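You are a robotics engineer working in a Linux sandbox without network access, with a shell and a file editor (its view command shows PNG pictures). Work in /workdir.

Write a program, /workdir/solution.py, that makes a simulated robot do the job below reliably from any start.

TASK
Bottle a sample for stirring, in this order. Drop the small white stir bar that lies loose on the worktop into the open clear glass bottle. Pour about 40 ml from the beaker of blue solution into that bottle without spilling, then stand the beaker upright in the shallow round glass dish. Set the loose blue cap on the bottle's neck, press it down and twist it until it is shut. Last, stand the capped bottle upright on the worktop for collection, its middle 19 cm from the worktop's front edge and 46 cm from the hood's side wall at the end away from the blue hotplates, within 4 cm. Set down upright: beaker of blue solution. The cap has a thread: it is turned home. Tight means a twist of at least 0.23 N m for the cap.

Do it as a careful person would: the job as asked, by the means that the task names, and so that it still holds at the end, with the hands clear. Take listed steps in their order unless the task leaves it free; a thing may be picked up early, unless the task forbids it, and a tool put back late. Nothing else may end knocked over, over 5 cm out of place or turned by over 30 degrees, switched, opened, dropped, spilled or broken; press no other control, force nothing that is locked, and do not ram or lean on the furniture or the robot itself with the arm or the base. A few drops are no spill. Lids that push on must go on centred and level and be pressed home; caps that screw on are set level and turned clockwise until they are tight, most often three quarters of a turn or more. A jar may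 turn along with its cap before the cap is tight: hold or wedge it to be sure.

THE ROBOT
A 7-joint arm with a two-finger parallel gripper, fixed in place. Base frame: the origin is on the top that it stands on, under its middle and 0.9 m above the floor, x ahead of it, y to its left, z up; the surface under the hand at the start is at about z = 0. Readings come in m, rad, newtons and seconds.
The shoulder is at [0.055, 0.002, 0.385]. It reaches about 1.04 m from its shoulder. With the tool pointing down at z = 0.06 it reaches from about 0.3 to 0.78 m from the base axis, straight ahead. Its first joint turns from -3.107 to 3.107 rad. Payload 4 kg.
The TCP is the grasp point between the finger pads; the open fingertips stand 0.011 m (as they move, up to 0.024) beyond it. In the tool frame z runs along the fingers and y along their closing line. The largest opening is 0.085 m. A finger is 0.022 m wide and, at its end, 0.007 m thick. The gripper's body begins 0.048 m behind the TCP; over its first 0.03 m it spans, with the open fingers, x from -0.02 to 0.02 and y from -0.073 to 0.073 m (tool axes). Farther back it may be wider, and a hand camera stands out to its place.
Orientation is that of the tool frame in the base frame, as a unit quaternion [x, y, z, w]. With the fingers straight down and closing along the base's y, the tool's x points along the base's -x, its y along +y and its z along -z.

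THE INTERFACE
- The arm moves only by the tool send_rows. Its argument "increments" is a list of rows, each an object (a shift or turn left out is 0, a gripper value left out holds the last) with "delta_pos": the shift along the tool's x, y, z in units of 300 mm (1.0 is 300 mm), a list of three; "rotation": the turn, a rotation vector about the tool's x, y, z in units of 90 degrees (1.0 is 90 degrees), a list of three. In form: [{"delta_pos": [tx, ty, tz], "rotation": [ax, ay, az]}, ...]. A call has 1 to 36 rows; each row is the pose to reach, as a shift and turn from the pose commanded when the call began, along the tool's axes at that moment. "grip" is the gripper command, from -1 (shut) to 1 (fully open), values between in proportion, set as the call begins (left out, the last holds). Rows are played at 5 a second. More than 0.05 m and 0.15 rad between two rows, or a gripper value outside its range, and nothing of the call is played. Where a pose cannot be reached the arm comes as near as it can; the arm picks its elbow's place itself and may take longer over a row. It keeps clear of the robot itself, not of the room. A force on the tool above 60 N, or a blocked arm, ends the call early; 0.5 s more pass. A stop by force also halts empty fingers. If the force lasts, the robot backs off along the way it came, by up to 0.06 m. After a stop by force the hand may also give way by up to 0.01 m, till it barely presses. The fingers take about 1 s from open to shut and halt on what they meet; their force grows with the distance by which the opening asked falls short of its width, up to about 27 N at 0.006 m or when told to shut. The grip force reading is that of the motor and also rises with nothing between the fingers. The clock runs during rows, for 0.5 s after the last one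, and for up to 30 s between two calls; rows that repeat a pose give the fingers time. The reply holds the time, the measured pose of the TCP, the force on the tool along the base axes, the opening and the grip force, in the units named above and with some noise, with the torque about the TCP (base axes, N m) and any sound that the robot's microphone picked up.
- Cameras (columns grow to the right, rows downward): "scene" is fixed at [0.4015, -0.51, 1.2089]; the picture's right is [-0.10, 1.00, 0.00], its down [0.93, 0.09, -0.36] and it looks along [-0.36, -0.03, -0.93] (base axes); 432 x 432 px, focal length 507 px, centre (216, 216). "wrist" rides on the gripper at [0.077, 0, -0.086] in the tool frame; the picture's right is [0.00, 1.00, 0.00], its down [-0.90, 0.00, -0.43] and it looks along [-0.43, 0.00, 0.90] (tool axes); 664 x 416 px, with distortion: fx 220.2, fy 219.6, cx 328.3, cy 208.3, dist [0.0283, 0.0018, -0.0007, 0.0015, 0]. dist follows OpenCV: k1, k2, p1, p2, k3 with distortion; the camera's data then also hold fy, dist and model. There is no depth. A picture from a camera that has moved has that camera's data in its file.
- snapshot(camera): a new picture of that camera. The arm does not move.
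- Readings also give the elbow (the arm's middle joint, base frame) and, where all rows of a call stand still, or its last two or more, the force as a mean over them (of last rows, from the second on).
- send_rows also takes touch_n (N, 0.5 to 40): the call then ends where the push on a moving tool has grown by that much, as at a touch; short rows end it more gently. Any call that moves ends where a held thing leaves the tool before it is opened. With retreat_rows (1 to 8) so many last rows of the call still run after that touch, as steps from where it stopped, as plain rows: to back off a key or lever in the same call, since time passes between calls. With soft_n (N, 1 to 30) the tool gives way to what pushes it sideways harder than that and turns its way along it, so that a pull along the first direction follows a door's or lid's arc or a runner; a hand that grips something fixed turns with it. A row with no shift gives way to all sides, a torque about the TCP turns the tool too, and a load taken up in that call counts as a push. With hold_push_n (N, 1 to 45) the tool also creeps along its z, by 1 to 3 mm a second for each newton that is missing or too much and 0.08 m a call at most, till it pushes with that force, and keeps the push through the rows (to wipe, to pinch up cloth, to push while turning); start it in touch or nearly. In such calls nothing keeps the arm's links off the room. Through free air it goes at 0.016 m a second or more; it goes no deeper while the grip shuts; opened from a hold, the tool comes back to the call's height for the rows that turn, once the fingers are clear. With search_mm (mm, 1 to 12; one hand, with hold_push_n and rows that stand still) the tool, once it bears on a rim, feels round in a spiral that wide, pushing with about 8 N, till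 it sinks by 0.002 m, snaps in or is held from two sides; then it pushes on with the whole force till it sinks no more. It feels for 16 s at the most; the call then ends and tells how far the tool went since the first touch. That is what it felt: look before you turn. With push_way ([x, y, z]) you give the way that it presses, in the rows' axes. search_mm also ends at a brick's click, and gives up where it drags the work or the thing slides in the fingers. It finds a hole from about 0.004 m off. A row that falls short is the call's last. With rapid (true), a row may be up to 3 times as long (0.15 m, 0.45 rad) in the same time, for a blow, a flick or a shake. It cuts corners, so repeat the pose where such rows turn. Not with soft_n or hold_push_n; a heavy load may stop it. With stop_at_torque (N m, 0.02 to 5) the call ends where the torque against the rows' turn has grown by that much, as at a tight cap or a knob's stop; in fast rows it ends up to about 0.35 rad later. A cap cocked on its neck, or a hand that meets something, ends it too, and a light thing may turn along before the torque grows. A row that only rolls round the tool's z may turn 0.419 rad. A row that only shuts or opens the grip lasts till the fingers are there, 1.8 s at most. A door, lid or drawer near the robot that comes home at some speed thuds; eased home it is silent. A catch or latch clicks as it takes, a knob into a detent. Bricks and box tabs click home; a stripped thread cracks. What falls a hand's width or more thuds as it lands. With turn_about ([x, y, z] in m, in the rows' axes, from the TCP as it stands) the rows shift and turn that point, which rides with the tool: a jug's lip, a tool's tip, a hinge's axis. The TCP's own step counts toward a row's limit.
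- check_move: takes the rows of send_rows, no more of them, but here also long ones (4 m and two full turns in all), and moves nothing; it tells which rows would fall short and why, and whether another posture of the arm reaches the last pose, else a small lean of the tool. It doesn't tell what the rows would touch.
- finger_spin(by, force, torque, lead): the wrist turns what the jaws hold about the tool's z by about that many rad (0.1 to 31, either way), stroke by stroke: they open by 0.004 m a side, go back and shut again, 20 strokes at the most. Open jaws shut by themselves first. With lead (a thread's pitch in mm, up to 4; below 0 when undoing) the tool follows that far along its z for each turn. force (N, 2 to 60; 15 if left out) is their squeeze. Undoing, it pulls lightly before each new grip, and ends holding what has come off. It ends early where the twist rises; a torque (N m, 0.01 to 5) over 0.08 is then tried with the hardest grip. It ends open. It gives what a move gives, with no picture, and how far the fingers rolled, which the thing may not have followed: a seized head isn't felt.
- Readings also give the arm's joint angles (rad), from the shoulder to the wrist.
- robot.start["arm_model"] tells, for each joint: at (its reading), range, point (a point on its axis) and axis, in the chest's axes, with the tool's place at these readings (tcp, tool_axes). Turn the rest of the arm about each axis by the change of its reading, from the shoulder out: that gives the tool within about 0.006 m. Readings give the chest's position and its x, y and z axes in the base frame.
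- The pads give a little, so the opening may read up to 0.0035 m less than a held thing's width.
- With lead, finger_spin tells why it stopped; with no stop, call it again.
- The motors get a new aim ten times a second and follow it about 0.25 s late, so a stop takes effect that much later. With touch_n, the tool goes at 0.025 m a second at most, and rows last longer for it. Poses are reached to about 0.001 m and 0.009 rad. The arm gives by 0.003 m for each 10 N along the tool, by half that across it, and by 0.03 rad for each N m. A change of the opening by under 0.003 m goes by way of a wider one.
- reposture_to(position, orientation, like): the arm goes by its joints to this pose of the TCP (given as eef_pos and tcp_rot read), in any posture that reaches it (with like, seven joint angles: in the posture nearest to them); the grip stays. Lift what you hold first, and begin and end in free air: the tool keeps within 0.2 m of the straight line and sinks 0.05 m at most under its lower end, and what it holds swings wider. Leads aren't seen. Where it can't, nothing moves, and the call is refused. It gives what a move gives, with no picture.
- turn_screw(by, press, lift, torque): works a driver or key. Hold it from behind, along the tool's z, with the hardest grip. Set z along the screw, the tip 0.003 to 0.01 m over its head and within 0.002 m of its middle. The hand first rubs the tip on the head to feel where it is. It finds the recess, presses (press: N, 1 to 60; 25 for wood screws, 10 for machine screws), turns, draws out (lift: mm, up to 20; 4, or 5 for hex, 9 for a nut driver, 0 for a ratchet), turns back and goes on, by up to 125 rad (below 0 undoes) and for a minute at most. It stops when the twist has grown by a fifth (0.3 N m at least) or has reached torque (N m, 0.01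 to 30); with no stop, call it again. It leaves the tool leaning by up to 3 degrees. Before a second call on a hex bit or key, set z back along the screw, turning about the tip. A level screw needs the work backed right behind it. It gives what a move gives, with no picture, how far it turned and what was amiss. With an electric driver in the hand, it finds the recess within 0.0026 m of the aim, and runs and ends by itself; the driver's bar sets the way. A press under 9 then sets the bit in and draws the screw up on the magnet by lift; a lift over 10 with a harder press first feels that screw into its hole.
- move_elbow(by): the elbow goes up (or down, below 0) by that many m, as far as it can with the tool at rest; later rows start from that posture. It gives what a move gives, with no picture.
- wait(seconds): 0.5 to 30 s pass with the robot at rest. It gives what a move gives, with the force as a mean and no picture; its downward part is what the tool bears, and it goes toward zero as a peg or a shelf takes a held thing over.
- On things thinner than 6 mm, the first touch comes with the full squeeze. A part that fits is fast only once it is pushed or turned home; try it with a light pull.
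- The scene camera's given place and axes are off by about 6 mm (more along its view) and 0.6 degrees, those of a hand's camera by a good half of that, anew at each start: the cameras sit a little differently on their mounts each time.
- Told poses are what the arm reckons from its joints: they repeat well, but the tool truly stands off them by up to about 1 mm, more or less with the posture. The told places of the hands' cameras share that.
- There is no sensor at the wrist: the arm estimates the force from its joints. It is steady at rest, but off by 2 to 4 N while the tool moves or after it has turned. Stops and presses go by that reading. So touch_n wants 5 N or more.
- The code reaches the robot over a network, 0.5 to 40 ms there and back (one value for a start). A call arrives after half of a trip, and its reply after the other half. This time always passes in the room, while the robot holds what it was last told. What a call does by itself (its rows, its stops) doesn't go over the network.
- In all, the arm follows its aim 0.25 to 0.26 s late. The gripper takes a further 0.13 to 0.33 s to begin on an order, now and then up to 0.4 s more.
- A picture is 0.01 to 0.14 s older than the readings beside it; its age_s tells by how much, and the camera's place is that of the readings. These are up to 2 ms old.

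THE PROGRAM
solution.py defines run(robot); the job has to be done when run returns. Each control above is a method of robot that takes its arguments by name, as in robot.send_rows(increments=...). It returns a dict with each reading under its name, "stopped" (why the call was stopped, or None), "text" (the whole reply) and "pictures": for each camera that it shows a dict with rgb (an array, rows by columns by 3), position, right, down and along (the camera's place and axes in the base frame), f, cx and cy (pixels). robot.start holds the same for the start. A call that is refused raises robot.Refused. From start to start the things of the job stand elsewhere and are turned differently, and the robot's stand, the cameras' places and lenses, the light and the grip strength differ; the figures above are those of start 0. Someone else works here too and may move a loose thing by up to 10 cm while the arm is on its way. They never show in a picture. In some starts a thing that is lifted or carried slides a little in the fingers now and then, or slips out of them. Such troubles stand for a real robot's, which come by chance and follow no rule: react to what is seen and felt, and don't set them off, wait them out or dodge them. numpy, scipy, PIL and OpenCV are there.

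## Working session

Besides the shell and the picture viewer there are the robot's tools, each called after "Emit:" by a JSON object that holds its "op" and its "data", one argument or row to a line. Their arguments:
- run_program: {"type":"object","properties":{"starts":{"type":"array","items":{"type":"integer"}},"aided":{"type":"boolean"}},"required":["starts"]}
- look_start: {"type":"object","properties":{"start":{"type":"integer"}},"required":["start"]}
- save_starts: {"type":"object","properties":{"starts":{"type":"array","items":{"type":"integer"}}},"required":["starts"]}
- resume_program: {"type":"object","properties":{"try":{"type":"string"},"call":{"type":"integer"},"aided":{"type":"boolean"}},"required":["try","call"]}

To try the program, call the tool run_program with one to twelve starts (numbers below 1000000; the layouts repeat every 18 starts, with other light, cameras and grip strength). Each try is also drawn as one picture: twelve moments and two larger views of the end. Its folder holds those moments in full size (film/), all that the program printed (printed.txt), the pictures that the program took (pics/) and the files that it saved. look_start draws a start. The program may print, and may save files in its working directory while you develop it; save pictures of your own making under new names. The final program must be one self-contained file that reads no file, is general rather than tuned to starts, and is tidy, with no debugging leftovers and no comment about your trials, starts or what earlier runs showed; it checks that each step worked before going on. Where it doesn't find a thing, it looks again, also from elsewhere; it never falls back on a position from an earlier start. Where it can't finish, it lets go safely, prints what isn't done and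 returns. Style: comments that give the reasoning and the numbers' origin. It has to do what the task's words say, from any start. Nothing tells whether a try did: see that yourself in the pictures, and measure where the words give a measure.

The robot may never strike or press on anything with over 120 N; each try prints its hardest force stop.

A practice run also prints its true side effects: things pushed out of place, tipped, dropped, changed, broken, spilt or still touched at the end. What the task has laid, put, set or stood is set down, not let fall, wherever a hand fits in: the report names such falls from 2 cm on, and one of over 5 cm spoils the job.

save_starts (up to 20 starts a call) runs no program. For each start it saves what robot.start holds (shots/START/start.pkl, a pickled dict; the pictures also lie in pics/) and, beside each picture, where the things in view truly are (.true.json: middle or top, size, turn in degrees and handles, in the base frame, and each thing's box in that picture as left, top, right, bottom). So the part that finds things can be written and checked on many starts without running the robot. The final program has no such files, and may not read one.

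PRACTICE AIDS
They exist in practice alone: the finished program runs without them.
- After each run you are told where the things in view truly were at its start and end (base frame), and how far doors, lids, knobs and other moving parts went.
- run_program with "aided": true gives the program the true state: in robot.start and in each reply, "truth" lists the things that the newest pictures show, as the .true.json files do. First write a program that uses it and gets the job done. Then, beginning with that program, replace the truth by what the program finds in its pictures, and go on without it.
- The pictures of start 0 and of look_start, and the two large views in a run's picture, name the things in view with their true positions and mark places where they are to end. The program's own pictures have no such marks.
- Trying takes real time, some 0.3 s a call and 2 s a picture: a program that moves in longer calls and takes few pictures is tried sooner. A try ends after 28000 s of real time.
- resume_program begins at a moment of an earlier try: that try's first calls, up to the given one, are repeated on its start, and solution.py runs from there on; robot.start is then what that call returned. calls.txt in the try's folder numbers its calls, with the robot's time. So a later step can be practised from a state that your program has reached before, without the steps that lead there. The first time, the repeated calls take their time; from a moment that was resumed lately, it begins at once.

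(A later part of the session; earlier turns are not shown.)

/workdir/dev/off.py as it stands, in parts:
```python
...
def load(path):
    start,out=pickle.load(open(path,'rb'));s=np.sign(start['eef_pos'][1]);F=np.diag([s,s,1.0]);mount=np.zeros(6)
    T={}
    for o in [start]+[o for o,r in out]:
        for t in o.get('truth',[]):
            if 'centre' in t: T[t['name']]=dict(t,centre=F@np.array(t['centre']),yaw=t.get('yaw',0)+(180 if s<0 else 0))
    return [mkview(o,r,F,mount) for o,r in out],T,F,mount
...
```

```bash
cd /workdir && sed -n 201,390p src/p3_find.py
```

```text
        ends = view.sample(view.white, centre + np.multiply.outer([[-0.0115, -0.0195], [0.0115, 0.0195]],
                                                                  heading(angles[i])))
        if (fine.max() > 0.5 and level > bare - 0.02 and bare > np.log(view.worktop[2]) - 0.4
                and (ends[:, 0] - ends[:, 1]).min() > 0.04 and -0.05 < np.median(view.sample(view.blue, middle)) < 0.3):
            found.append(Sighting(view, centre, min(1.0, fine.max() / 0.8) ** 2, None, angles[i]))
    return found


def sightings(view, name, area, capped_top):
    if name == 'cap':
        return cap_sightings(view, area)
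    if name == 'capped':
        return cap_sightings(view, area, capped_top)
    if name == 'bar':
        return bar_sightings(view, area)
    found = ring_sightings(view, name, area)
    if name == 'beaker':
        # Of all beakers, the one with blue below its rim.
        found = [s for s in found if view.sample(view.blue, circle(at(s.centre, 0.02), [0.008, 0.016])).mean() > 0.15]
    return found


def agreeing(found, views, within):
    """The sightings of the place that most views agree on; a view that shows
    the place with nothing there counts against it."""
    best, best_score = [], 0.0
    for s in found:
        group = [max(near, key=lambda t: t.score) for v in views
                 if (near := [t for t in found if t.view is v and np.linalg.norm(t.centre - s.centre) < within])]
        others = [v for v in views if all(t.view is not v for t in group)]
        showing = sum(bool(v.sees(circle(s.centre, [0.03])).all()) for v in others)
        score = sum(t.score for t in group) - 0.25 * showing
        if len(group) >= 2 and score > best_score:
            best, best_score = group, score
    return best


def calibrate(mount, groups):
    """Fits the camera's mount and the rings' centres to all sightings. The mount is known to
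    about 3 mm (6 along the view) and 0.35 degrees; one sighting is worth three points of 0.3 mm."""
    centres = np.array([np.mean([s.centre for s in group], 0) for _, group in groups])

    def misfit(x):
        out = [x[:6] / [0.003, 0.003, 0.006, 0.006, 0.006, 0.006]]
        for (name, group), centre in zip(groups, x[6:].reshape(-1, 3)):
            out.append([(centre[2] - RINGS[name].top) / 0.0015])
            for s in group:
                off = np.linalg.norm(s.view.onto(s.rays, centre, UP, x[:6]) - centre, axis=1) - RINGS[name].radius
                out.append(np.arcsinh(off / 0.0007) * 0.7 / 0.3 * np.sqrt(3 / len(off)))
        return np.concatenate(out)

    mount[:] = optimize.least_squares(misfit, np.r_[mount, centres.ravel()], x_scale=0.001, max_nfev=20).x[:6]


def strongest_step(profile, width):
    """Index and size of the greatest rise from one stretch of a profile to the next."""
    mean = np.convolve(profile, np.ones(width) / width, 'valid')
    rise = np.nan_to_num(mean[width:] - mean[:-width], nan=-9)
    return rise.argmax() + width, rise.max()


def median_where_seen(view, image, plane, axis):
    seen = view.sees(plane)
    values = np.ma.median(np.ma.array(view.sample(image, plane), mask=~seen), axis).filled(np.nan)
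    return np.where(seen.sum(axis) >= 12, values, np.nan)


def front_edge(views):
    """x of the step from the dull floor up to the bright worktop, or None."""
    found = []
    for view in views:
        for y in (0.3, 0.5, 0.7):
            plane = grid(-0.4, 0.0, y, y + 0.2, 0.0, 0.002)
            i, rise = strongest_step(median_where_seen(view, view.grey, plane, 1), 6)
            if rise > 0.15:
                found.append(plane[i, 0, 0])
    if len(found) < 3 or np.median(np.abs(found - np.median(found))) > 0.01:
        return None
    # The edge is rounded, so that what shows of it ends some 5 mm short.
    return np.median(found) - 0.005


def side_wall(views, front):
    """y of the step from the cream worktop to the grey wall, or None.
    A cream bead 15 mm high runs along the wall's foot."""
    best = None, 0.04
    for view in views:
        plane = grid(front + 0.08, front + 0.28, 0.8, 1.35, 0.015, 0.002)
        i, rise = strongest_step(median_where_seen(view, view.blue, plane, 0), 15)
        if rise > best[1]:
            best = plane[0, i, 1], rise
    return best[0]


def outline(name):
    """Points on a thing's outline, in its own frame: origin under its middle, x toward the spout or along the bar."""
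    if name == 'bar':
        return np.array([(x, y, z) for x in (-0.0165, 0.0165) for y in (-0.005, 0.005) for z in (0, 0.01)])
    floors = [0] + [top for _, top in BODIES[name]]
    return np.concatenate([circle(UP * z, [radius])[::6, 0] for floor, (radius, top) in zip(floors, BODIES[name])
                           for z in np.linspace(floor, top, 3)])


def clutter_points(views, places, front):
    """Points that fill the other glassware and tools behind the job's things. A cell of 4 mm is kept
    if every view shows it on a dark line (a glass rim), or every view in a colour unlike the worktop's."""
    cell = 0.004
    cells = np.mgrid[front + 0.3:front + 0.52:cell, 0.1:1.0:cell, 0.015:0.165:cell].astype(np.float32)
    p = cells.reshape(3, -1).T
    alive, votes, left = np.full(len(p), 3, np.uint8), np.zeros(len(p), int), np.arange(len(p))
    for view in views:
        lines = cv2.morphologyEx(view.grey, cv2.MORPH_BLACKHAT, np.ones((7, 7), np.uint8)) > 0.11
        colour = np.log(view.rgb / view.worktop)
        solid = (np.ptp(colour, axis=2) > 0.16) | (colour.mean(2) < -0.55)
        marks = (cv2.dilate(lines.astype(np.uint8), np.ones((5, 5), np.uint8))
                 + 2 * cv2.dilate(solid.astype(np.uint8), np.ones((3, 3), np.uint8)))
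        telling = (view.open > 0).astype(np.uint8)
        for name, place in places.items():
            view.blank(telling, outline(name) * 1.1 + at(place, 0))
        pixels = np.round(view.project(p[left])).astype(int)
        inside = (pixels >= 0).all(1) & (pixels < marks.shape[::-1]).all(1)
        u, v = pixels[inside].T
        told = left[inside][telling[v, u] > 0]
        alive[told] &= marks[v, u][telling[v, u] > 0]
        votes[told] += 1
        left = left[alive[left] > 0]
    kept = ((alive > 0) & (votes >= 3)).reshape(cells.shape[1:])
    labels, _ = ndimage.label(kept, np.ones((3, 3, 3)))
    kept &= np.bincount(labels.ravel())[labels] >= 8
    # Clear walls don't show, so all below a rim is filled in, widening by 1 in 5 like a conical flask.
    height = (kept * cells[2]).max(2)
    r = np.hypot(*np.mgrid[-7:8, -7:8]) * cell
    height = ndimage.grey_dilation(height, structure=-5 * r, mode='constant')
    for name, place in places.items():
        height[np.hypot(cells[0, ..., 0] - place[0], cells[1, ..., 0] - place[1]) < BODIES[name][0][0] + 0.008] = 0
    return p[(cells[2] <= height[..., None]).ravel()]


# ---------------------------------------------------------------- the beaker in the hand

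# The beaker inside: its radius and depth, and its spout's tip in its own frame.
BORE, DEPTH, LIP = 0.0265, 0.074, np.array([0.031, 0.0, 0.076])


def fit_circle(view, rays, centre, radius, normal=UP):
    """Centre of the circle of a known radius through the rays, and how far each passes outside it.
    It is sought close by, since a circle through the camera itself would fit any rays."""
    fit = optimize.least_squares(
        lambda d: (np.linalg.norm(view.onto(rays, centre + d, normal) - centre - d, axis=1) - radius) / 0.0004,
        np.zeros(3), bounds=(-0.03, 0.03), loss='cauchy', x_scale=0.001, max_nfev=30)
    return centre + fit.x, fit.fun * 0.0004


def held_rim(view, centre, axes):
    """Centre of the held beaker's rim and its bulge along each spoke. The beaker may have slid, so the
    dark ring is sought first. Its outer edge lies against the black fingers, so the inner one is traced,
    half a millimetre inside the bore. It is blurred by 0.6 mm, since a sharp camera shows a thin second line there."""
    near = centre + np.mgrid[-8:9, -8:9, -20:7:2].reshape(3, -1).T * 0.001 @ axes.T
    inside, on = (view.sample(view.grey, near[:, None] + circle(0, [r], axes)[:, 0]).mean(1) for r in (0.0235, 0.027))
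    centre, radii = near[(inside - on).argmax()], np.arange(0.0225, 0.0315, 0.0001)
    for _ in range(2):
        grey = ndimage.gaussian_filter1d(np.exp(view.sample(view.grey, circle(centre, radii, axes))), 6, axis=1)
        darkest = grey.min(1, keepdims=True)
        edge = radii[(grey < darkest + 0.18 * (grey[:, :1] - darkest)).argmax(1)]
        rays = view.rays(view.project(circle(centre, edge[:, None], axes)[:, 0]))
        centre, bulge = fit_circle(view, rays, centre, BORE - 0.0005, axes[:, 2])
    return centre, bulge


def held_surface(view, rim):
    """Centre of the solution's surface in the held beaker, or None; its size in the picture tells its depth.
    Shallow solution is paler, so the edge is put at a share of the blue just inside it."""
    centre, level = rim - UP * 0.045, 0.3
    for _ in range(3):
        rays = blue_outline(view, centre, np.arange(0.014, 0.034, 0.0003), level)
        if len(rays) < 45:
            return None
        centre, off = fit_circle(view, rays, centre, BORE)
        level = 0.35 * np.median(view.sample(view.blue, circle(centre, [BORE - 0.001])))
    return centre if (np.abs(off) < 0.0008).mean() > 0.5 else None


def tilt_that_keeps(ml):
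    """The tilt at which the beaker holds just so much: the cylinder's part below a level through the lip."""
    x, tilts = np.linspace(-BORE, BORE, 200), rad(np.arange(85, 30, -0.5))
    depth = np.maximum(DEPTH - np.outer(np.tan(tilts), BORE - x), 0)
    return np.interp(ml, 1e6 * (x[1] - x[0]) * depth @ (2 * np.sqrt(BORE ** 2 - x ** 2)), tilts)
```

```bash
cd /workdir && for d in runs/057_* runs/064_*; do [ -f $d/log.txt ] || continue; echo -n "$d: "; awk '/>> Next: set the cap/{f=1} />> Next: tighten/{f=0} f&&/END feel_down/{printf "%.4f ", $3} END{print ""}' $d/log.txt; echo -n "    strokes: "; grep 'END stroke' $d/log.txt | awk '{printf "[%s %s %s] ", $4,$6,$10} END{print ""}'; done
```

```text
runs/057_start412: -0.0007 0.0004 
    strokes: [2.00 0.04 2.0] [1.70 0.13 2.5] [1.00 0.36 3.6] [1.10 0.14 6.3] [1.30 0.28 6.1] [0.30 0.45 3.7] 
runs/057_start414: -0.0016 -0.0012 
    strokes: [2.10 0.14 2.1] [1.80 0.07 3.8] [0.0s  ] [1.10 0.25 4.8] [0.50 0.33 5.1] [0.1s  ] [-0.10 0.35 4.9] 
runs/057_start416: -0.0009 0.0005 
    strokes: [2.10 0.19 2.1] [2.00 0.14 4.0] [3.20 0.36 7.5] [0.1s  ] [0.70 0.30 5.4] [-0.10 0.51 5.1] 
runs/057_start417: -0.0015 0.0004 
    strokes: [0.0s  ] [0.0s  ] [0.0s  ] [1.80 -0.20 1.8] [2.00 0.07 2.9] [1.50 0.55 4.1] [2.50 0.26 6.3] [0.00 0.39 3.8] [0.10 0.28 4.0] 
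runs/057_start418: 0.0003 0.0009 
    strokes: [1.70 0.11 1.7] [2.20 -0.02 3.9] [1.20 0.51 5.0] [0.10 0.40 5.1] 
runs/057_start419: -0.0006 0.0008 
    strokes: [0.1s  ] [1.90 -0.03 1.9] [0.1s  ] [1.70 0.17 3.3] [2.30 0.39 6.0] [0.1s  ] [0.1s  ] [0.20 0.51 4.3] [0.1s  ] [-0.20 0.44 4.1] 
runs/057_start420: 
    strokes: 
runs/057_start421: -0.0011 0.0158 0.0005 
    strokes: [0.1s  ] [1.80 0.23 2.0] [3.00 0.12 4.9] [-0.10 0.28 3.9] [0.10 0.59 4.1] 
runs/057_start422: -0.0015 0.0004 
    strokes: [1.70 0.25 1.7] [1.50 0.31 3.5] [1.00 0.47 4.6] [0.00 0.63 4.7] 
runs/064_start111: -0.0004 0.0004 
    strokes: [1.90 0.17 1.9] [1.90 0.05 3.7] [1.00 0.45 4.8] [0.00 0.25 4.8] 
runs/064_start28: -0.0007 0.0160 0.0005 
    strokes: [1.90 -0.13 1.9] [2.00 0.16 4.6] [0.1s  ] [2.00 0.29 6.9] [1.70 0.39 7.0] [0.20 0.61 4.9] [0.00 0.33 4.9] 
runs/064_start414: -0.0006 0.0005 
    strokes: [2.10 0.14 2.1] [1.80 0.08 3.8] [0.1s  ] [0.90 0.42 4.7] [0.0s  ] [0.1s  ] [-0.10 0.38 4.8] 
runs/064_start420: 0.0000 0.0004 
    strokes: [1.60 0.01 1.6] [1.60 0.01 3.6] [0.90 0.52 4.7] [-0.10 0.23 4.6] 
runs/064_start58: 0.0000 0.0004 
    strokes: [1.70 0.13 1.7] [1.60 0.15 3.6] [0.80 0.40 4.6] [0.00 0.40 5.0] 
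```

```bash
cd /workdir && cat src/p*.py > solution.py && python3 -m py_compile solution.py && wc -l solution.py && grep -nE "open\(|truth|pickle|import " solution.py; (python3 -m pyflakes solution.py 2>&1 || true) | head; md5sum solution.py; cp -r src src_064
```

```text
1834 solution.py
11:from collections import namedtuple
13:import cv2
14:import numpy as np
15:from scipy import ndimage, optimize
16:from scipy.spatial import cKDTree
17:from scipy.spatial.transform import Rotation
python3.13: No module named pyflakes
dd7e7b167c4772013a96e667b232a207  solution.py
```

Emit:
{"op": "run_program", "data": {
  "starts": [424,425,426,427,428,429,430,431,432,433,434,435]
}}

```text
start 424: the program ran to its end; ended at 688 s after 368 calls; force stops 0; side effects: none; picture: runs/065_start424/film.png
truly, at the start (base frame, m): long stir bar middle [-0.025, 0.327, 0.005], turned 109.0 degrees; sample bottle middle [-0.013, 0.495, 0.068], turned -111.0 degrees; beaker of blue solution middle [0.129, 0.615, 0.038], turned -22.0 degrees; glass dish middle [0.078, 0.809, 0.007], turned -161.0 degrees; hood worktop front top [0.015, 0.41, 0.0], turned -90.0 degrees; conical flask middle [0.21, 0.38, 0.073], turned -90.0 degrees; lab beaker middle [0.21, 0.26, 0.048], turned -50.0 degrees; small funnel middle [0.33, 0.38, 0.048], turned -90.0 degrees; test tube middle [0.458, 0.408, 0.079], turned 107.0 degrees; test tube middle [0.458, 0.468, 0.079], turned 119.0 degrees; bottle cap middle [0.45, 0.615, 0.127], turned -104.0 degrees; test tube middle [0.454, 0.499, 0.079], turned 158.0 degrees
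truly, at the end (base frame, m): sample bottle middle [0.022, 0.605, 0.068], turned 124.0 degrees; beaker of blue solution middle [0.079, 0.81, 0.042], turned -89.0 degrees; glass dish middle [0.078, 0.809, 0.007], turned -161.0 degrees; hood worktop front top [0.015, 0.41, 0.0], turned -90.0 degrees; cap middle [0.022, 0.605, 0.129], turned 96.0 degrees; teaspoon middle [0.18, 0.75, 0.007], turned -85.0 degrees; conical flask middle [0.21, 0.38, 0.073], turned -90.0 degrees; jar lid middle [0.31, 0.775, 0.09], turned -90.0 degrees; digital scale tare button middle [0.174, 0.865, 0.019], slid to -0.0 (shut 0.0, open 0.002); sponge middle [0.325, 0.635, 0.016]; salt jar middle [0.31, 0.775, 0.047], turned -90.0 degrees; cork ring middle [0.335, 0.52, 0.015], turned -90.0 degrees; small funnel middle [0.33, 0.38, 0.048], turned -90.0 degrees; lab beaker middle [0.21, 0.26, 0.048], turned -50.0 degrees; bottle cap middle [0.45, 0.615, 0.127], turned -104.0 degrees; digital scale middle [0.26, 0.92, 0.009], turned -90.0 degrees
truly, parts that move: water valve turns from 0 (shut) to 180 (open) degrees: 0 at the start, 0 to 0 on the way, 0 at the end; digital scale tare button slides from 0 (shut) to 2 (open) mm: -0 at the start, -0 to -0 on the way, -0 at the end; hood fan switch turns from -11 (shut) to 11 (open) degrees: 11 at the start, 11 to 11 on the way, 11 at the end; hood light switch turns from -11 (shut) to 11 (open) degrees: 11 at the start, 11 to 11 on the way, 11 at the end; dial turns from 0 (shut) to 355 (open) degrees: 0 at the start, 0 to 0 on the way, 0 at the end; nitrogen valve turns from 0 (shut) to 180 (open) degrees: 0 at the start, 0 to 0 on the way, 0 at the end
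Next: drop the stir bar into the bottle.
Trouble: the bar does not show in the bottle.
Next: pour 40 ml into the bottle.
Trouble: the arm was stopped: stopped in row 8: the held thing left the tool; the commanded pose is now the measured one.
Next: pour 40 ml into the bottle.
Next: stand the beaker in the dish.
Next: set the cap on the bottle.
Next: tighten the cap.
Next: stand the bottle at its place.
Next: see that bottle and bar are at rest.
Done, with 43 ml poured.

start 425: the program ran to its end; ended at 395 s after 204 calls; force stops 0; side effects: none; picture: runs/065_start425/film.png
truly, at the start (base frame, m): long stir bar middle [0.08, -0.426, 0.005], turned 13.0 degrees; sample bottle middle [-0.007, -0.512, 0.068], turned -163.0 degrees; beaker of blue solution middle [0.079, -0.707, 0.038], turned -174.0 degrees; glass dish middle [-0.036, -0.869, 0.007], turned 95.0 degrees; hood worktop front top [-0.015, -0.41, 0.0], turned 90.0 degrees; cap middle [-0.01, -0.62, 0.013], turned 90.0 degrees
truly, at the end (base frame, m): sample bottle middle [-0.02, -0.603, 0.068], turned -6.0 degrees; beaker of blue solution middle [-0.035, -0.87, 0.042], turned 120.0 degrees; glass dish middle [-0.036, -0.869, 0.007], turned 95.0 degrees; hood worktop front top [-0.015, -0.41, 0.0], turned 90.0 degrees; cap middle [-0.02, -0.603, 0.129], turned 175.0 degrees; teaspoon middle [-0.18, -0.75, 0.007], turned 95.0 degrees; conical flask middle [-0.21, -0.38, 0.073], turned 90.0 degrees; jar lid middle [-0.31, -0.775, 0.09], turned 90.0 degrees; digital scale tare button middle [-0.174, -0.865, 0.019], slid to -0.0 (shut 0.0, open 0.002); sponge middle [-0.325, -0.635, 0.016]; salt jar middle [-0.31, -0.775, 0.047], turned 90.0 degrees; cork ring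 middle [-0.335, -0.52, 0.015], turned 90.0 degrees; small funnel middle [-0.33, -0.38, 0.048], turned 90.0 degrees; lab beaker middle [-0.21, -0.26, 0.048], turned 130.0 degrees; digital scale middle [-0.26, -0.92, 0.009], turned 90.0 degrees
truly, parts that move: water valve turns from 0 (shut) to 180 (open) degrees: 0 at the start, 0 to 0 on the way, 0 at the end; digital scale tare button slides from 0 (shut) to 2 (open) mm: -0 at the start, -0 to -0 on the way, -0 at the end; hood fan switch turns from -11 (shut) to 11 (open) degrees: 11 at the start, 11 to 11 on the way, 11 at the end; hood light switch turns from -11 (shut) to 11 (open) degrees: 11 at the start, 11 to 11 on the way, 11 at the end; dial turns from 0 (shut) to 355 (open) degrees: 0 at the start, 0 to 0 on the way, 0 at the end; nitrogen valve turns from 0 (shut) to 180 (open) degrees: 0 at the start, 0 to 0 on the way, 0 at the end
Next: drop the stir bar into the bottle.
Next: pour 40 ml into the bottle.
Next: stand the beaker in the dish.
Next: set the cap on the bottle.
Next: tighten the cap.
Next: stand the bottle at its place.
Next: see that bottle and bar are at rest.
Done, with 43 ml poured.

start 426: the program ran to its end; ended at 397 s after 219 calls; force stops 0; side effects: none; picture: runs/065_start426/film.png
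truly, at the start (base frame, m): long stir bar middle [0.091, -0.365, 0.005], turned 3.0 degrees; sample bottle middle [0.013, -0.538, 0.068], turned 111.0 degrees; beaker of blue solution middle [0.076, -0.695, 0.038], turned -34.0 degrees; glass dish middle [0.073, -0.817, 0.009], turned 50.0 degrees; hood worktop front top [-0.015, -0.41, 0.0], turned 90.0 degrees; conical flask middle [-0.21, -0.38, 0.073], turned 90.0 degrees; lab beaker middle [-0.21, -0.26, 0.048], turned 130.0 degrees; beaker of water middle [-0.21, -0.15, 0.048], turned 90.0 degrees; small funnel middle [-0.33, -0.38, 0.048], turned 90.0 degrees; test tube middle [-0.458, -0.408, 0.079], turned -73.0 degrees; measuring cylinder middle [-0.47, -0.27, 0.125], turned 90.0 degrees; test tube middle [-0.457, -0.469, 0.079], turned -61.0 degrees; test tube middle [-0.488, -0.378, 0.079], turned -36.0 degrees
truly, at the end (base frame, m): sample bottle middle [-0.022, -0.603, 0.068], turned -82.0 degrees; beaker of blue solution middle [0.071, -0.817, 0.043], turned 56.0 degrees; glass dish middle [0.073, -0.817, 0.008], turned 50.0 degrees; hood worktop front top [-0.015, -0.41, 0.0], turned 90.0 degrees; cap middle [-0.022, -0.603, 0.129], turned -175.0 degrees; teaspoon middle [-0.18, -0.75, 0.007], turned 95.0 degrees; conical flask middle [-0.21, -0.38, 0.073], turned 90.0 degrees; jar lid middle [-0.31, -0.775, 0.09], turned 90.0 degrees; digital scale tare button middle [-0.174, -0.865, 0.019], slid to -0.0 (shut 0.0, open 0.002); sponge middle [-0.325, -0.635, 0.016]; salt jar middle [-0.31, -0.775, 0.047], turned 90.0 degrees; cork ring middle [-0.335, -0.52, 0.015], turned 90.0 degrees; small funnel middle [-0.33, -0.38, 0.048], turned 90.0 degrees; lab beaker middle [-0.21, -0.26, 0.048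], turned 130.0 degrees; digital scale middle [-0.26, -0.92, 0.009], turned 90.0 degrees
truly, parts that move: water valve turns from 0 (shut) to 180 (open) degrees: 0 at the start, 0 to 0 on the way, 0 at the end; digital scale tare button slides from 0 (shut) to 2 (open) mm: -0 at the start, -0 to -0 on the way, -0 at the end; hood fan switch turns from -11 (shut) to 11 (open) degrees: 11 at the start, 11 to 11 on the way, 11 at the end; hood light switch turns from -11 (shut) to 11 (open) degrees: 11 at the start, 11 to 11 on the way, 11 at the end; dial turns from 0 (shut) to 355 (open) degrees: 0 at the start, 0 to 0 on the way, 0 at the end; nitrogen valve turns from 0 (shut) to 180 (open) degrees: 0 at the start, 0 to 0 on the way, 0 at the end
Next: drop the stir bar into the bottle.
Next: pour 40 ml into the bottle.
Next: stand the beaker in the dish.
Next: set the cap on the bottle.
Next: tighten the cap.
Next: stand the bottle at its place.
Next: see that bottle and bar are at rest.
Done, with 40 ml poured.

start 427: the program ran to its end; ended at 538 s after 279 calls; force stops 0; side effects: none; picture: runs/065_start427/film.png
truly, at the start (base frame, m): long stir bar middle [0.111, 0.312, 0.005], turned 54.0 degrees; sample bottle middle [0.021, 0.515, 0.068], turned -106.0 degrees; beaker of blue solution middle [0.045, 0.415, 0.038], turned 41.0 degrees; glass dish middle [0.017, 0.859, 0.007], turned 74.0 degrees; hood worktop front top [0.015, 0.41, 0.0], turned -90.0 degrees; cap middle [0.01, 0.62, 0.013], turned -90.0 degrees
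truly, at the end (base frame, m): sample bottle middle [0.02, 0.604, 0.068], turned -44.0 degrees; beaker of blue solution middle [0.017, 0.857, 0.042], turned -65.0 degrees; glass dish middle [0.017, 0.859, 0.007], turned 74.0 degrees; hood worktop front top [0.015, 0.41, 0.0], turned -90.0 degrees; cap middle [0.02, 0.604, 0.129], turned -100.0 degrees; teaspoon middle [0.18, 0.75, 0.007], turned -85.0 degrees; conical flask middle [0.21, 0.38, 0.073], turned -90.0 degrees; digital scale tare button middle [0.174, 0.865, 0.019], slid to -0.0 (shut 0.0, open 0.002); sponge middle [0.325, 0.635, 0.016]; salt jar middle [0.31, 0.775, 0.047], turned -90.0 degrees; small funnel middle [0.33, 0.38, 0.048], turned -90.0 degrees; lab beaker middle [0.21, 0.26, 0.048], turned -50.0 degrees; bottle cap middle [0.45, 0.615, 0.127], turned -104.0 degrees; digital scale middle [0.26, 0.92, 0.009], turned -90.0 degrees
truly, parts that move: water valve turns from 0 (shut) to 180 (open) degrees: 0 at the start, 0 to 0 on the way, 0 at the end; digital scale tare button slides from 0 (shut) to 2 (open) mm: -0 at the start, -0 to -0 on the way, -0 at the end; hood fan switch turns from -11 (shut) to 11 (open) degrees: 11 at the start, 11 to 11 on the way, 11 at the end; hood light switch turns from -11 (shut) to 11 (open) degrees: 11 at the start, 11 to 11 on the way, 11 at the end; dial turns from 0 (shut) to 355 (open) degrees: 0 at the start, 0 to 0 on the way, 0 at the end; nitrogen valve turns from 0 (shut) to 180 (open) degrees: 0 at the start, 0 to 0 on the way, 0 at the end
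Next: drop the stir bar into the bottle.
Next: pour 40 ml into the bottle.
Next: stand the beaker in the dish.
Next: set the cap on the bottle.
Next: tighten the cap.
Next: stand the bottle at its place.
Next: see that bottle and bar are at rest.
Done, with 38 ml poured.

start 428: the program ran to its end; ended at 469 s after 245 calls; force stops 0; side effects: none; picture: runs/065_start428/film.png
truly, at the start (base frame, m): long stir bar middle [0.13, 0.56, 0.005], turned -8.0 degrees; sample bottle middle [0.024, 0.49, 0.068], turned 95.0 degrees; beaker of blue solution middle [-0.042, 0.732, 0.038], turned 70.0 degrees; glass dish middle [0.034, 0.901, 0.007], turned -47.0 degrees; hood worktop front top [0.015, 0.41, 0.0], turned -90.0 degrees
truly, at the end (base frame, m): sample bottle middle [0.017, 0.607, 0.068], turned 172.0 degrees; beaker of blue solution middle [0.033, 0.902, 0.042], turned -60.0 degrees; glass dish middle [0.034, 0.901, 0.007], turned -47.0 degrees; hood worktop front top [0.015, 0.41, 0.0], turned -90.0 degrees; cap middle [0.017, 0.607, 0.129], turned -85.0 degrees; teaspoon middle [0.18, 0.75, 0.007], turned -85.0 degrees; conical flask middle [0.21, 0.38, 0.073], turned -90.0 degrees; jar lid middle [0.31, 0.775, 0.09], turned -90.0 degrees; digital scale tare button middle [0.174, 0.865, 0.019], slid to -0.0 (shut 0.0, open 0.002); sponge middle [0.325, 0.635, 0.016]; salt jar middle [0.31, 0.775, 0.047], turned -90.0 degrees; cork ring middle [0.335, 0.52, 0.015], turned -90.0 degrees; small funnel middle [0.33, 0.38, 0.048], turned -90.0 degrees; lab beaker middle [0.21, 0.26, 0.048], turned -50.0 degrees; bottle cap middle [0.45, 0.615, 0.127], turned -104.0 degrees; digital scale middle [0.26, 0.92, 0.009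], turned -90.0 degrees
truly, parts that move: water valve turns from 0 (shut) to 180 (open) degrees: 0 at the start, 0 to 0 on the way, 0 at the end; digital scale tare button slides from 0 (shut) to 2 (open) mm: -0 at the start, -0 to -0 on the way, -0 at the end; hood fan switch turns from -11 (shut) to 11 (open) degrees: 11 at the start, 11 to 11 on the way, 11 at the end; hood light switch turns from -11 (shut) to 11 (open) degrees: 11 at the start, 11 to 11 on the way, 11 at the end; dial turns from 0 (shut) to 355 (open) degrees: 0 at the start, 0 to 0 on the way, 0 at the end; nitrogen valve turns from 0 (shut) to 180 (open) degrees: 0 at the start, 0 to 0 on the way, 0 at the end
Next: drop the stir bar into the bottle.
Next: pour 40 ml into the bottle.
Next: stand the beaker in the dish.
Next: set the cap on the bottle.
Next: tighten the cap.
Next: stand the bottle at its place.
Next: see that bottle and bar are at rest.
Done, with 42 ml poured.

start 429: the program ran to its end; ended at 427 s after 227 calls; force stops 0; side effects: none; picture: runs/065_start429/film.png
truly, at the start (base frame, m): long stir bar middle [-0.015, -0.239, 0.005], turned 19.0 degrees; sample bottle middle [0.011, -0.524, 0.068], turned -166.0 degrees; beaker of blue solution middle [0.086, -0.653, 0.039], turned 54.0 degrees; glass dish middle [0.061, -0.772, 0.007], turned -37.0 degrees; hood worktop front top [-0.015, -0.41, 0.0], turned 90.0 degrees; conical flask middle [-0.21, -0.38, 0.073], turned 90.0 degrees; lab beaker middle [-0.21, -0.26, 0.048], turned 130.0 degrees; beaker of water middle [-0.21, -0.15, 0.048], turned 90.0 degrees; small funnel middle [-0.33, -0.38, 0.048], turned 90.0 degrees; kitchen tongs middle [-0.35, -0.174, 0.015], turned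 90.0 degrees
truly, at the end (base frame, m): sample bottle middle [-0.021, -0.605, 0.068], turned -12.0 degrees; beaker of blue solution middle [0.06, -0.773, 0.042], turned 32.0 degrees; glass dish middle [0.061, -0.772, 0.007], turned -37.0 degrees; hood worktop front top [-0.015, -0.41, 0.0], turned 90.0 degrees; cap middle [-0.021, -0.605, 0.129], turned 173.0 degrees; teaspoon middle [-0.18, -0.75, 0.007], turned 95.0 degrees; conical flask middle [-0.21, -0.38, 0.073], turned 90.0 degrees; jar lid middle [-0.31, -0.775, 0.09], turned 90.0 degrees; digital scale tare button middle [-0.174, -0.865, 0.019], slid to -0.0 (shut 0.0, open 0.002); sponge middle [-0.325, -0.635, 0.016]; salt jar middle [-0.31, -0.775, 0.047], turned 90.0 degrees; cork ring middle [-0.335, -0.52, 0.015], turned 90.0 degrees; small funnel middle [-0.33, -0.38, 0.048], turned 90.0 degrees; lab beaker middle [-0.21, -0.26, 0.048], turned 130.0 degrees; digital scale middle [-0.26, -0.92, 0.009], turned 90.0 degrees
truly, parts that move: water valve turns from 0 (shut) to 180 (open) degrees: 0 at the start, 0 to 0 on the way, 0 at the end; digital scale tare button slides from 0 (shut) to 2 (open) mm: -0 at the start, -0 to -0 on the way, -0 at the end; hood fan switch turns from -11 (shut) to 11 (open) degrees: 11 at the start, 11 to 11 on the way, 11 at the end; hood light switch turns from -11 (shut) to 11 (open) degrees: 11 at the start, 11 to 11 on the way, 11 at the end; dial turns from 0 (shut) to 355 (open) degrees: 0 at the start, 0 to 0 on the way, 0 at the end; nitrogen valve turns from 0 (shut) to 180 (open) degrees: 0 at the start, 0 to 0 on the way, 0 at the end
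Next: drop the stir bar into the bottle.
Next: pour 40 ml into the bottle.
Next: stand the beaker in the dish.
Next: set the cap on the bottle.
Next: tighten the cap.
Next: stand the bottle at its place.
Next: see that bottle and bar are at rest.
Done, with 42 ml poured.

start 430: the program ran to its end; ended at 422 s after 223 calls; force stops 0; side effects: none; picture: runs/065_start430/film.png
truly, at the start (base frame, m): long stir bar middle [0.041, 0.433, 0.005], turned -88.0 degrees; sample bottle middle [0.017, 0.561, 0.068], turned -170.0 degrees; beaker of blue solution middle [0.134, 0.595, 0.038], turned -40.0 degrees; glass dish middle [-0.002, 0.838, 0.007], turned 29.0 degrees; hood worktop front top [0.015, 0.46, 0.0], turned -90.0 degrees; measuring cylinder middle [0.47, 0.32, 0.125], turned -90.0 degrees; conical flask middle [0.21, 0.43, 0.073], turned -90.0 degrees; test tube middle [0.458, 0.458, 0.079], turned 107.0 degrees; lab beaker middle [0.21, 0.31, 0.048], turned -50.0 degrees; small funnel middle [0.33, 0.43, 0.048], turned -90.0 degrees; test tube middle [0.488, 0.428, 0.079], turned 144.0 degrees; test tube middle [0.458, 0.519, 0.079], turned 119.0 degrees; test tube middle [0.49, 0.488, 0.079], turned 108.0 degrees; test tube middle [0.454, 0.549, 0.079], turned 158.0 degrees; digital probe thermometer middle [0.402, 0.311, 0.007], turned -90.0 degrees; beaker of water middle [0.21, 0.2, 0.048], turned -90.0 degrees
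truly, at the end (base frame, m): sample bottle middle [0.022, 0.655, 0.068], turned 105.0 degrees; beaker of blue solution middle [-0.004, 0.839, 0.042], turned -61.0 degrees; glass dish middle [-0.002, 0.838, 0.007], turned 29.0 degrees; hood worktop front top [0.015, 0.46, 0.0], turned -90.0 degrees; cap middle [0.022, 0.655, 0.129], turned 103.0 degrees; teaspoon middle [0.18, 0.8, 0.007], turned -85.0 degrees; conical flask middle [0.21, 0.43, 0.073], turned -90.0 degrees; digital scale tare button middle [0.174, 0.915, 0.019], slid to -0.0 (shut 0.0, open 0.002); sponge middle [0.325, 0.685, 0.016]; cork ring middle [0.335, 0.57, 0.015], turned -90.0 degrees; small funnel middle [0.33, 0.43, 0.048], turned -90.0 degrees; lab beaker middle [0.21, 0.31, 0.048], turned -50.0 degrees; bottle cap middle [0.45, 0.665, 0.127], turned -104.0 degrees; digital scale middle [0.26, 0.97, 0.009], turned -90.0 degrees
truly, parts that move: water valve turns from 0 (shut) to 180 (open) degrees: 0 at the start, 0 to 0 on the way, 0 at the end; digital scale tare button slides from 0 (shut) to 2 (open) mm: -0 at the start, -0 to -0 on the way, -0 at the end; hood fan switch turns from -11 (shut) to 11 (open) degrees: 11 at the start, 11 to 11 on the way, 11 at the end; hood light switch turns from -11 (shut) to 11 (open) degrees: 11 at the start, 11 to 11 on the way, 11 at the end
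Next: drop the stir bar into the bottle.
Next: pour 40 ml into the bottle.
Next: stand the beaker in the dish.
Next: set the cap on the bottle.
Next: tighten the cap.
Next: stand the bottle at its place.
Next: see that bottle and bar are at rest.
Done, with 39 ml poured.

start 431: the simulator could not run this start; take another

start 432: the program ran to its end; ended at 498 s after 267 calls; force stops 0; side effects: none; picture: runs/065_start432/film.png
truly, at the start (base frame, m): long stir bar middle [-0.096, -0.405, 0.005], turned -52.0 degrees; sample bottle middle [0.001, -0.498, 0.068], turned 71.0 degrees; beaker of blue solution middle [-0.103, -0.641, 0.038], turned -70.0 degrees; glass dish middle [0.051, -0.802, 0.007], turned -54.0 degrees; hood worktop front top [-0.015, -0.41, 0.0], turned 90.0 degrees; cap middle [-0.01, -0.62, 0.013], turned 90.0 degrees
truly, at the end (base frame, m): sample bottle middle [-0.02, -0.603, 0.068], turned -61.0 degrees; beaker of blue solution middle [0.049, -0.801, 0.042], turned 120.0 degrees; glass dish middle [0.051, -0.802, 0.007], turned -54.0 degrees; hood worktop front top [-0.015, -0.41, 0.0], turned 90.0 degrees; cap middle [-0.02, -0.603, 0.129], turned -24.0 degrees; teaspoon middle [-0.18, -0.75, 0.007], turned 95.0 degrees; conical flask middle [-0.21, -0.38, 0.073], turned 90.0 degrees; jar lid middle [-0.31, -0.775, 0.09], turned 90.0 degrees; digital scale tare button middle [-0.174, -0.865, 0.019], slid to -0.0 (shut 0.0, open 0.002); sponge middle [-0.325, -0.635, 0.016]; lab beaker middle [-0.21, -0.26, 0.048], turned 130.0 degrees; digital scale middle [-0.26, -0.92, 0.009], turned 90.0 degrees
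truly, parts that move: water valve turns from 0 (shut) to 180 (open) degrees: 0 at the start, 0 to 0 on the way, 0 at the end; digital scale tare button slides from 0 (shut) to 2 (open) mm: -0 at the start, -0 to -0 on the way, -0 at the end; hood fan switch turns from -11 (shut) to 11 (open) degrees: 11 at the start, 11 to 11 on the way, 11 at the end; dial turns from 0 (shut) to 355 (open) degrees: 0 at the start, 0 to 0 on the way, 0 at the end; nitrogen valve turns from 0 (shut) to 180 (open) degrees: 0 at the start, 0 to 0 on the way, 0 at the end; hood light switch turns from -11 (shut) to 11 (open) degrees: 11 at the start, 11 to 11 on the way, 11 at the end
Next: drop the stir bar into the bottle.
Next: pour 40 ml into the bottle.
Next: stand the beaker in the dish.
Next: set the cap on the bottle.
Next: tighten the cap.
Next: stand the bottle at its place.
Next: see that bottle and bar are at rest.
Done, with 42 ml poured.

start 433: the program ran to its end; ended at 528 s after 291 calls; force stops 0; side effects: none; picture: runs/065_start433/film.png
truly, at the start (base frame, m): long stir bar middle [-0.082, 0.492, 0.005], turned -10.0 degrees; sample bottle middle [-0.009, 0.526, 0.068], turned -105.0 degrees; beaker of blue solution middle [0.111, 0.511, 0.038], turned -162.0 degrees; glass dish middle [0.031, 0.893, 0.007], turned -13.0 degrees; hood worktop front top [0.015, 0.41, 0.0], turned -90.0 degrees
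truly, at the end (base frame, m): sample bottle middle [0.022, 0.606, 0.068], turned -93.0 degrees; beaker of blue solution middle [0.031, 0.893, 0.042], turned -64.0 degrees; glass dish middle [0.031, 0.893, 0.007], turned -12.0 degrees; hood worktop front top [0.015, 0.41, 0.0], turned -90.0 degrees; cap middle [0.022, 0.606, 0.129], turned -150.0 degrees; teaspoon middle [0.18, 0.75, 0.007], turned -85.0 degrees; conical flask middle [0.21, 0.38, 0.073], turned -90.0 degrees; jar lid middle [0.31, 0.775, 0.09], turned -90.0 degrees; digital scale tare button middle [0.174, 0.865, 0.019], slid to -0.0 (shut 0.0, open 0.002); sponge middle [0.325, 0.635, 0.016]; cork ring middle [0.335, 0.52, 0.015], turned -90.0 degrees; small funnel middle [0.33, 0.38, 0.048], turned -90.0 degrees; lab beaker middle [0.21, 0.26, 0.048], turned -50.0 degrees; bottle cap middle [0.45, 0.615, 0.127], turned -104.0 degrees; digital scale middle [0.26, 0.92, 0.009], turned -90.0 degrees
truly, parts that move: water valve turns from 0 (shut) to 180 (open) degrees: 0 at the start, 0 to 0 on the way, 0 at the end; digital scale tare button slides from 0 (shut) to 2 (open) mm: -0 at the start, -0 to -0 on the way, -0 at the end; hood fan switch turns from -11 (shut) to 11 (open) degrees: 11 at the start, 11 to 11 on the way, 11 at the end; hood light switch turns from -11 (shut) to 11 (open) degrees: 11 at the start, 11 to 11 on the way, 11 at the end; dial turns from 0 (shut) to 355 (open) degrees: 0 at the start, 0 to 0 on the way, 0 at the end; nitrogen valve turns from 0 (shut) to 180 (open) degrees: 0 at the start, 0 to 0 on the way, 0 at the end
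Next: drop the stir bar into the bottle.
Next: pour 40 ml into the bottle.
Next: stand the beaker in the dish.
Next: set the cap on the bottle.
Next: tighten the cap.
Next: stand the bottle at its place.
Next: see that bottle and bar are at rest.
Done, with 41 ml poured.

start 434: the program ran to its end; ended at 446 s after 241 calls; force stops 0; side effects: none; picture: runs/065_start434/film.png
truly, at the start (base frame, m): long stir bar middle [0.031, 0.253, 0.005], turned 60.0 degrees; sample bottle middle [0.007, 0.481, 0.068], turned -127.0 degrees; beaker of blue solution middle [0.002, 0.674, 0.038], turned -105.0 degrees; glass dish middle [0.059, 0.806, 0.007], turned 95.0 degrees; hood worktop front top [0.015, 0.36, 0.0], turned -90.0 degrees; conical flask middle [0.21, 0.33, 0.073], turned -90.0 degrees; bottle cap middle [0.45, 0.565, 0.127], turned -104.0 degrees; small funnel middle [0.33, 0.33, 0.048], turned -90.0 degrees; cap middle [0.01, 0.57, 0.013], turned -90.0 degrees; lab beaker middle [0.21, 0.21, 0.048], turned -50.0 degrees; cork ring middle [0.335, 0.47, 0.015], turned -90.0 degrees; test tube middle [0.454, 0.449, 0.079], turned 158.0 degrees
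truly, at the end (base frame, m): sample bottle middle [0.021, 0.554, 0.068], turned -16.0 degrees; beaker of blue solution middle [0.06, 0.807, 0.042], turned -121.0 degrees; glass dish middle [0.059, 0.806, 0.007], turned 95.0 degrees; hood worktop front top [0.015, 0.36, 0.0], turned -90.0 degrees; cap middle [0.021, 0.554, 0.129], turned -52.0 degrees; teaspoon middle [0.18, 0.7, 0.007], turned -85.0 degrees; conical flask middle [0.21, 0.33, 0.073], turned -90.0 degrees; digital scale tare button middle [0.174, 0.815, 0.019], slid to -0.0 (shut 0.0, open 0.002); lab beaker middle [0.21, 0.21, 0.048], turned -50.0 degrees; digital scale middle [0.26, 0.87, 0.009], turned -90.0 degrees
truly, parts that move: water valve turns from 0 (shut) to 180 (open) degrees: 0 at the start, 0 to 0 on the way, 0 at the end; digital scale tare button slides from 0 (shut) to 2 (open) mm: -0 at the start, -0 to -0 on the way, -0 at the end; hood fan switch turns from -11 (shut) to 11 (open) degrees: 11 at the start, 11 to 11 on the way, 11 at the end; hood light switch turns from -11 (shut) to 11 (open) degrees: 11 at the start, 11 to 11 on the way, 11 at the end; dial turns from 0 (shut) to 355 (open) degrees: 0 at the start, 0 to 0 on the way, 0 at the end; nitrogen valve turns from 0 (shut) to 180 (open) degrees: 0 at the start, 0 to 0 on the way, 0 at the end
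Next: drop the stir bar into the bottle.
Next: pour 40 ml into the bottle.
Next: stand the beaker in the dish.
Next: set the cap on the bottle.
Next: tighten the cap.
Next: stand the bottle at its place.
Next: see that bottle and bar are at rest.
Done, with 36 ml poured.

start 435: the program ran to its end; ended at 428 s after 230 calls; force stops 0; side effects: none; picture: runs/065_start435/film.png
truly, at the start (base frame, m): long stir bar middle [0.136, 0.348, 0.005], turned -163.0 degrees; sample bottle middle [0.021, 0.503, 0.068], turned -109.0 degrees; beaker of blue solution middle [-0.077, 0.494, 0.038], turned 111.0 degrees; glass dish middle [0.007, 0.87, 0.007], turned 126.0 degrees; hood worktop front top [0.015, 0.41, 0.0], turned -90.0 degrees; measuring cylinder middle [0.47, 0.27, 0.125], turned -90.0 degrees; test tube middle [0.458, 0.408, 0.079], turned 107.0 degrees; test tube middle [0.488, 0.378, 0.079], turned 144.0 degrees; test tube middle [0.458, 0.468, 0.079], turned 119.0 degrees; conical flask middle [0.21, 0.38, 0.073], turned -90.0 degrees; small funnel middle [0.33, 0.38, 0.048], turned -90.0 degrees; test tube middle [0.49, 0.438, 0.079], turned 108.0 degrees; lab beaker middle [0.21, 0.26, 0.048], turned -50.0 degrees; test tube middle [0.454, 0.499, 0.079], turned 158.0 degrees; test tube middle [0.49, 0.499, 0.079], turned 120.0 degrees; test tube middle [0.454, 0.529, 0.079], turned 158.0 degrees
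truly, at the end (base frame, m): sample bottle middle [0.022, 0.602, 0.068], turned 38.0 degrees; beaker of blue solution middle [0.008, 0.87, 0.042], turned -60.0 degrees; glass dish middle [0.007, 0.87, 0.007], turned 127.0 degrees; hood worktop front top [0.015, 0.41, 0.0], turned -90.0 degrees; cap middle [0.022, 0.602, 0.129], turned -16.0 degrees; teaspoon middle [0.18, 0.75, 0.007], turned -85.0 degrees; conical flask middle [0.21, 0.38, 0.073], turned -90.0 degrees; digital scale tare button middle [0.174, 0.865, 0.019], slid to -0.0 (shut 0.0, open 0.002); sponge middle [0.325, 0.635, 0.016]; salt jar middle [0.31, 0.775, 0.047], turned -90.0 degrees; cork ring middle [0.335, 0.52, 0.015], turned -90.0 degrees; small funnel middle [0.33, 0.38, 0.048], turned -90.0 degrees; lab beaker middle [0.21, 0.26, 0.048], turned -50.0 degrees; bottle cap middle [0.45, 0.615, 0.127], turned -104.0 degrees; digital scale middle [0.26, 0.92, 0.009], turned -90.0 degrees
truly, parts that move: water valve turns from 0 (shut) to 180 (open) degrees: 0 at the start, 0 to 0 on the way, 0 at the end; digital scale tare button slides from 0 (shut) to 2 (open) mm: -0 at the start, -0 to -0 on the way, -0 at the end; hood fan switch turns from -11 (shut) to 11 (open) degrees: 11 at the start, 11 to 11 on the way, 11 at the end; hood light switch turns from -11 (shut) to 11 (open) degrees: 11 at the start, 11 to 11 on the way, 11 at the end; dial turns from 0 (shut) to 355 (open) degrees: 0 at the start, 0 to 0 on the way, 0 at the end; nitrogen valve turns from 0 (shut) to 180 (open) degrees: 0 at the start, 0 to 0 on the way, 0 at the end
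Next: drop the stir bar into the bottle.
Next: pour 40 ml into the bottle.
Next: stand the beaker in the dish.
Next: set the cap on the bottle.
Next: tighten the cap.
Next: stand the bottle at its place.
Next: see that bottle and bar are at rest.
Done, with 41 ml poured.
```

```bash
cd /workdir && md5sum solution.py && ls runs/065_start424 runs/065_start424/film && ls runs/065_start424/pics | wc -l && grep -n -iE "left the tool|stopped" runs/065_start424/calls.txt | cut -c1-220 | head -20
```

```text
dd7e7b167c4772013a96e667b232a207  solution.py
runs/065_start424:
calls.txt
film
film.png
pics
printed.txt
solution.py

runs/065_start424/film:
00_0s.png
01_30s.png
02_74s.png
03_97s.png
04_123s.png
05_178s.png
06_215s.png
07_298s.png
08_376s.png
09_481s.png
10_564s.png
11_688s.png
196
```

View /workdir/runs/065_start424/film.png

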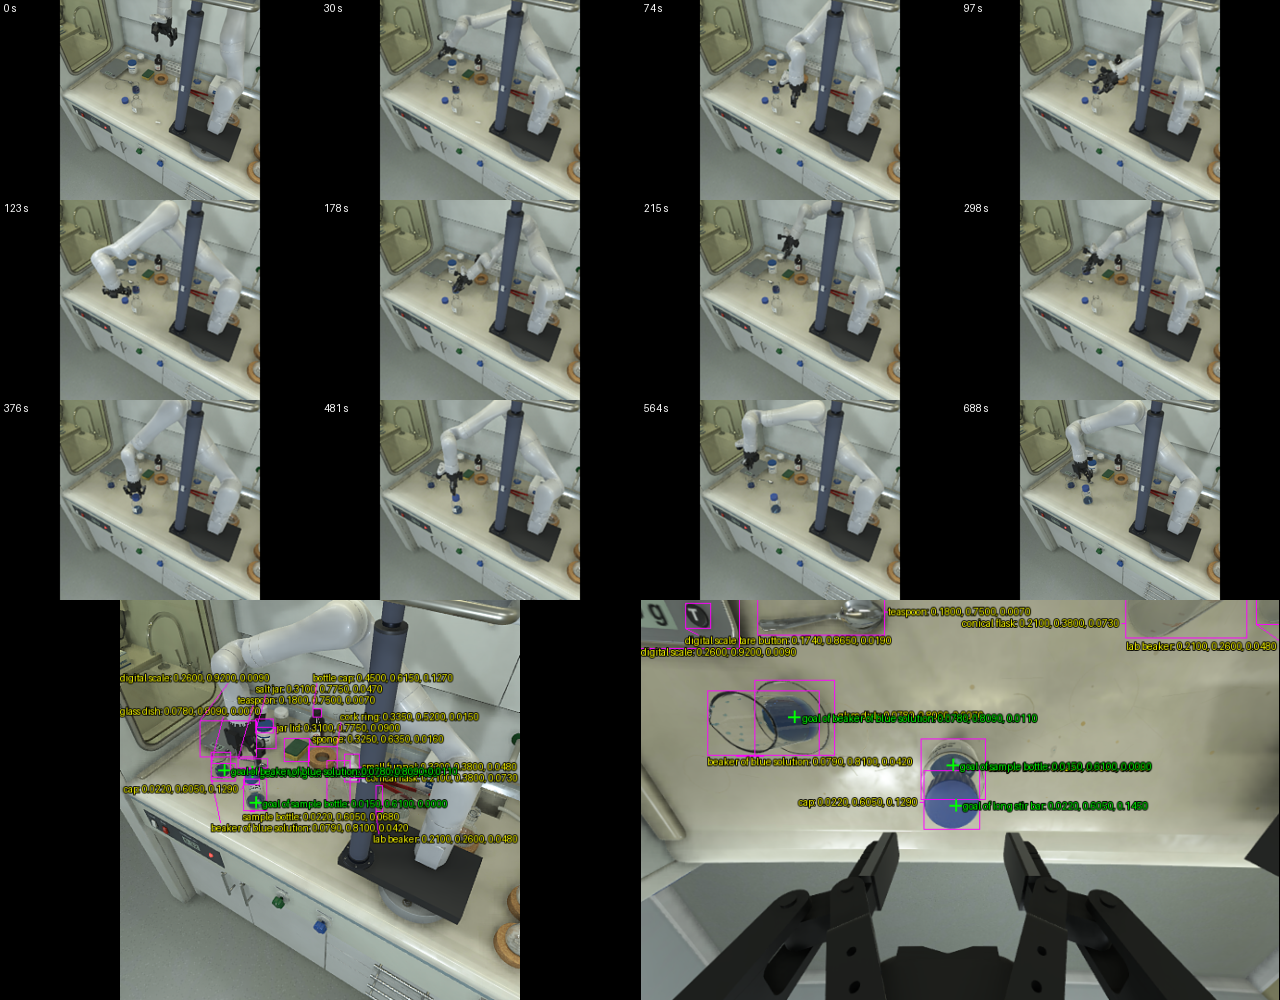

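```bash
cd /workdir && ls runs/065_start424/pics | head -8; ls runs/065_start424/pics | tail -4; cat runs/065_start424/pics/$(ls runs/065_start424/pics | grep wrist.json | tail -1) | cut -c1-700; echo; sed -n 1,6p runs/065_start424/calls.txt | cut -c1-200; cat runs/065_start424/printed.txt | head -20
```

```text
000_scene.json
000_scene.png
000_wrist.json
000_wrist.png
005_wrist.json
005_wrist.png
012_wrist.json
012_wrist.png
405_wrist.json
405_wrist.png
407_wrist.json
407_wrist.png
{"position": [0.1002, 0.6035, 0.3014], "right": [0.0036, -1.0, -0.0021], "down": [-0.9049, -0.0041, 0.4256], "along": [-0.4256, 0.0004, -0.905], "f": 220.2, "cx": 328.3, "cy": 208.3, "fy": 219.6, "dist": [0.0283, 0.0018, -0.0007, 0.0015, 0], "model": "radial", "age_s": 0.033}

1 1.8 s reposture_to
2 10.1 s reposture_to
3 11.0 s send_rows
4 11.0 s snapshot
5 12.8 s reposture_to
6 18.1 s reposture_to
Next: drop the stir bar into the bottle.
Trouble: the bar does not show in the bottle.
Next: pour 40 ml into the bottle.
Trouble: the arm was stopped: stopped in row 8: the held thing left the tool; the commanded pose is now the measured one.
Next: pour 40 ml into the bottle.
Next: stand the beaker in the dish.
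Next: set the cap on the bottle.
Next: tighten the cap.
Next: stand the bottle at its place.
Next: see that bottle and bar are at rest.
Done, with 43 ml poured.
```

```bash
cd /workdir && cat > dev/inb.py <<'EOF'
# For each try: wrist pictures that look at the bottle from the side, after the bar's drop and at the end.
import sys,glob,json,re,numpy as np,cv2
from PIL import Image
RUNS={424:((-.013,.495),(.022,.605)),425:((-.007,-.512),(-.02,-.603)),426:((.013,-.538),(-.022,-.603)),427:((.021,.515),(.02,.604)),
428:((.024,.49),(.017,.607)),429:((.011,-.524),(-.021,-.605)),430:((.017,.561),(.022,.655)),432:((.001,-.498),(-.02,-.603)),
433:((-.009,.526),(.022,.606)),434:((.007,.481),(.021,.554)),435:((.021,.503),(.022,.602))}
def crop(f,xy,half=0.05,S=190):
    c=json.load(open(f)); im=np.array(Image.open(f[:-5]+'.png').convert('RGB'))
    R=np.array([c['right'],c['down'],c['along']]); d=R@(np.array([*xy,0.012])-c['position'])
    u,v=c['f']*d[0]/d[2]+c['cx'],c['fy']*d[1]/d[2]+c['cy']; r=c['f']*half/d[2]
    M=np.array([[2*r/S,0,u-r],[0,2*r/S,v-r]])
    o=cv2.warpAffine(im,M,(S,S),flags=cv2.INTER_CUBIC|cv2.WARP_INVERSE_MAP)
    return o
cells=[]
for s,(a,b) in RUNS.items():
    fs=sorted(glob.glob(f'runs/065_start{s}/pics/*_wrist.json'))
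    cand=[f for f in fs if abs(json.load(open(f))['position'][2]-0.325)<0.003 and 0.07<np.linalg.norm(np.array(json.load(open(f))['position'][:2])-a)<0.11 and json.load(open(f))['along'][2]>-0.98]
    pick=(cand[:1]+cand[-1:]) if cand else fs[:2]
    row=[crop(f,a) for f in pick]+[crop(fs[-1],b)]
    row=np.hstack(row).copy(); cv2.putText(row,f'{s} n={len(cand)}',(3,14),0,0.5,(255,0,0),2); cells.append(row)
if len(cells)%2: cells.append(np.zeros_like(cells[0]))
Image.fromarray(np.vstack([np.hstack(cells[i:i+2]) for i in range(0,len(cells),2)])).save('view/inb.png')
EOF
python3 dev/inb.py
```

```text
(no output)
```

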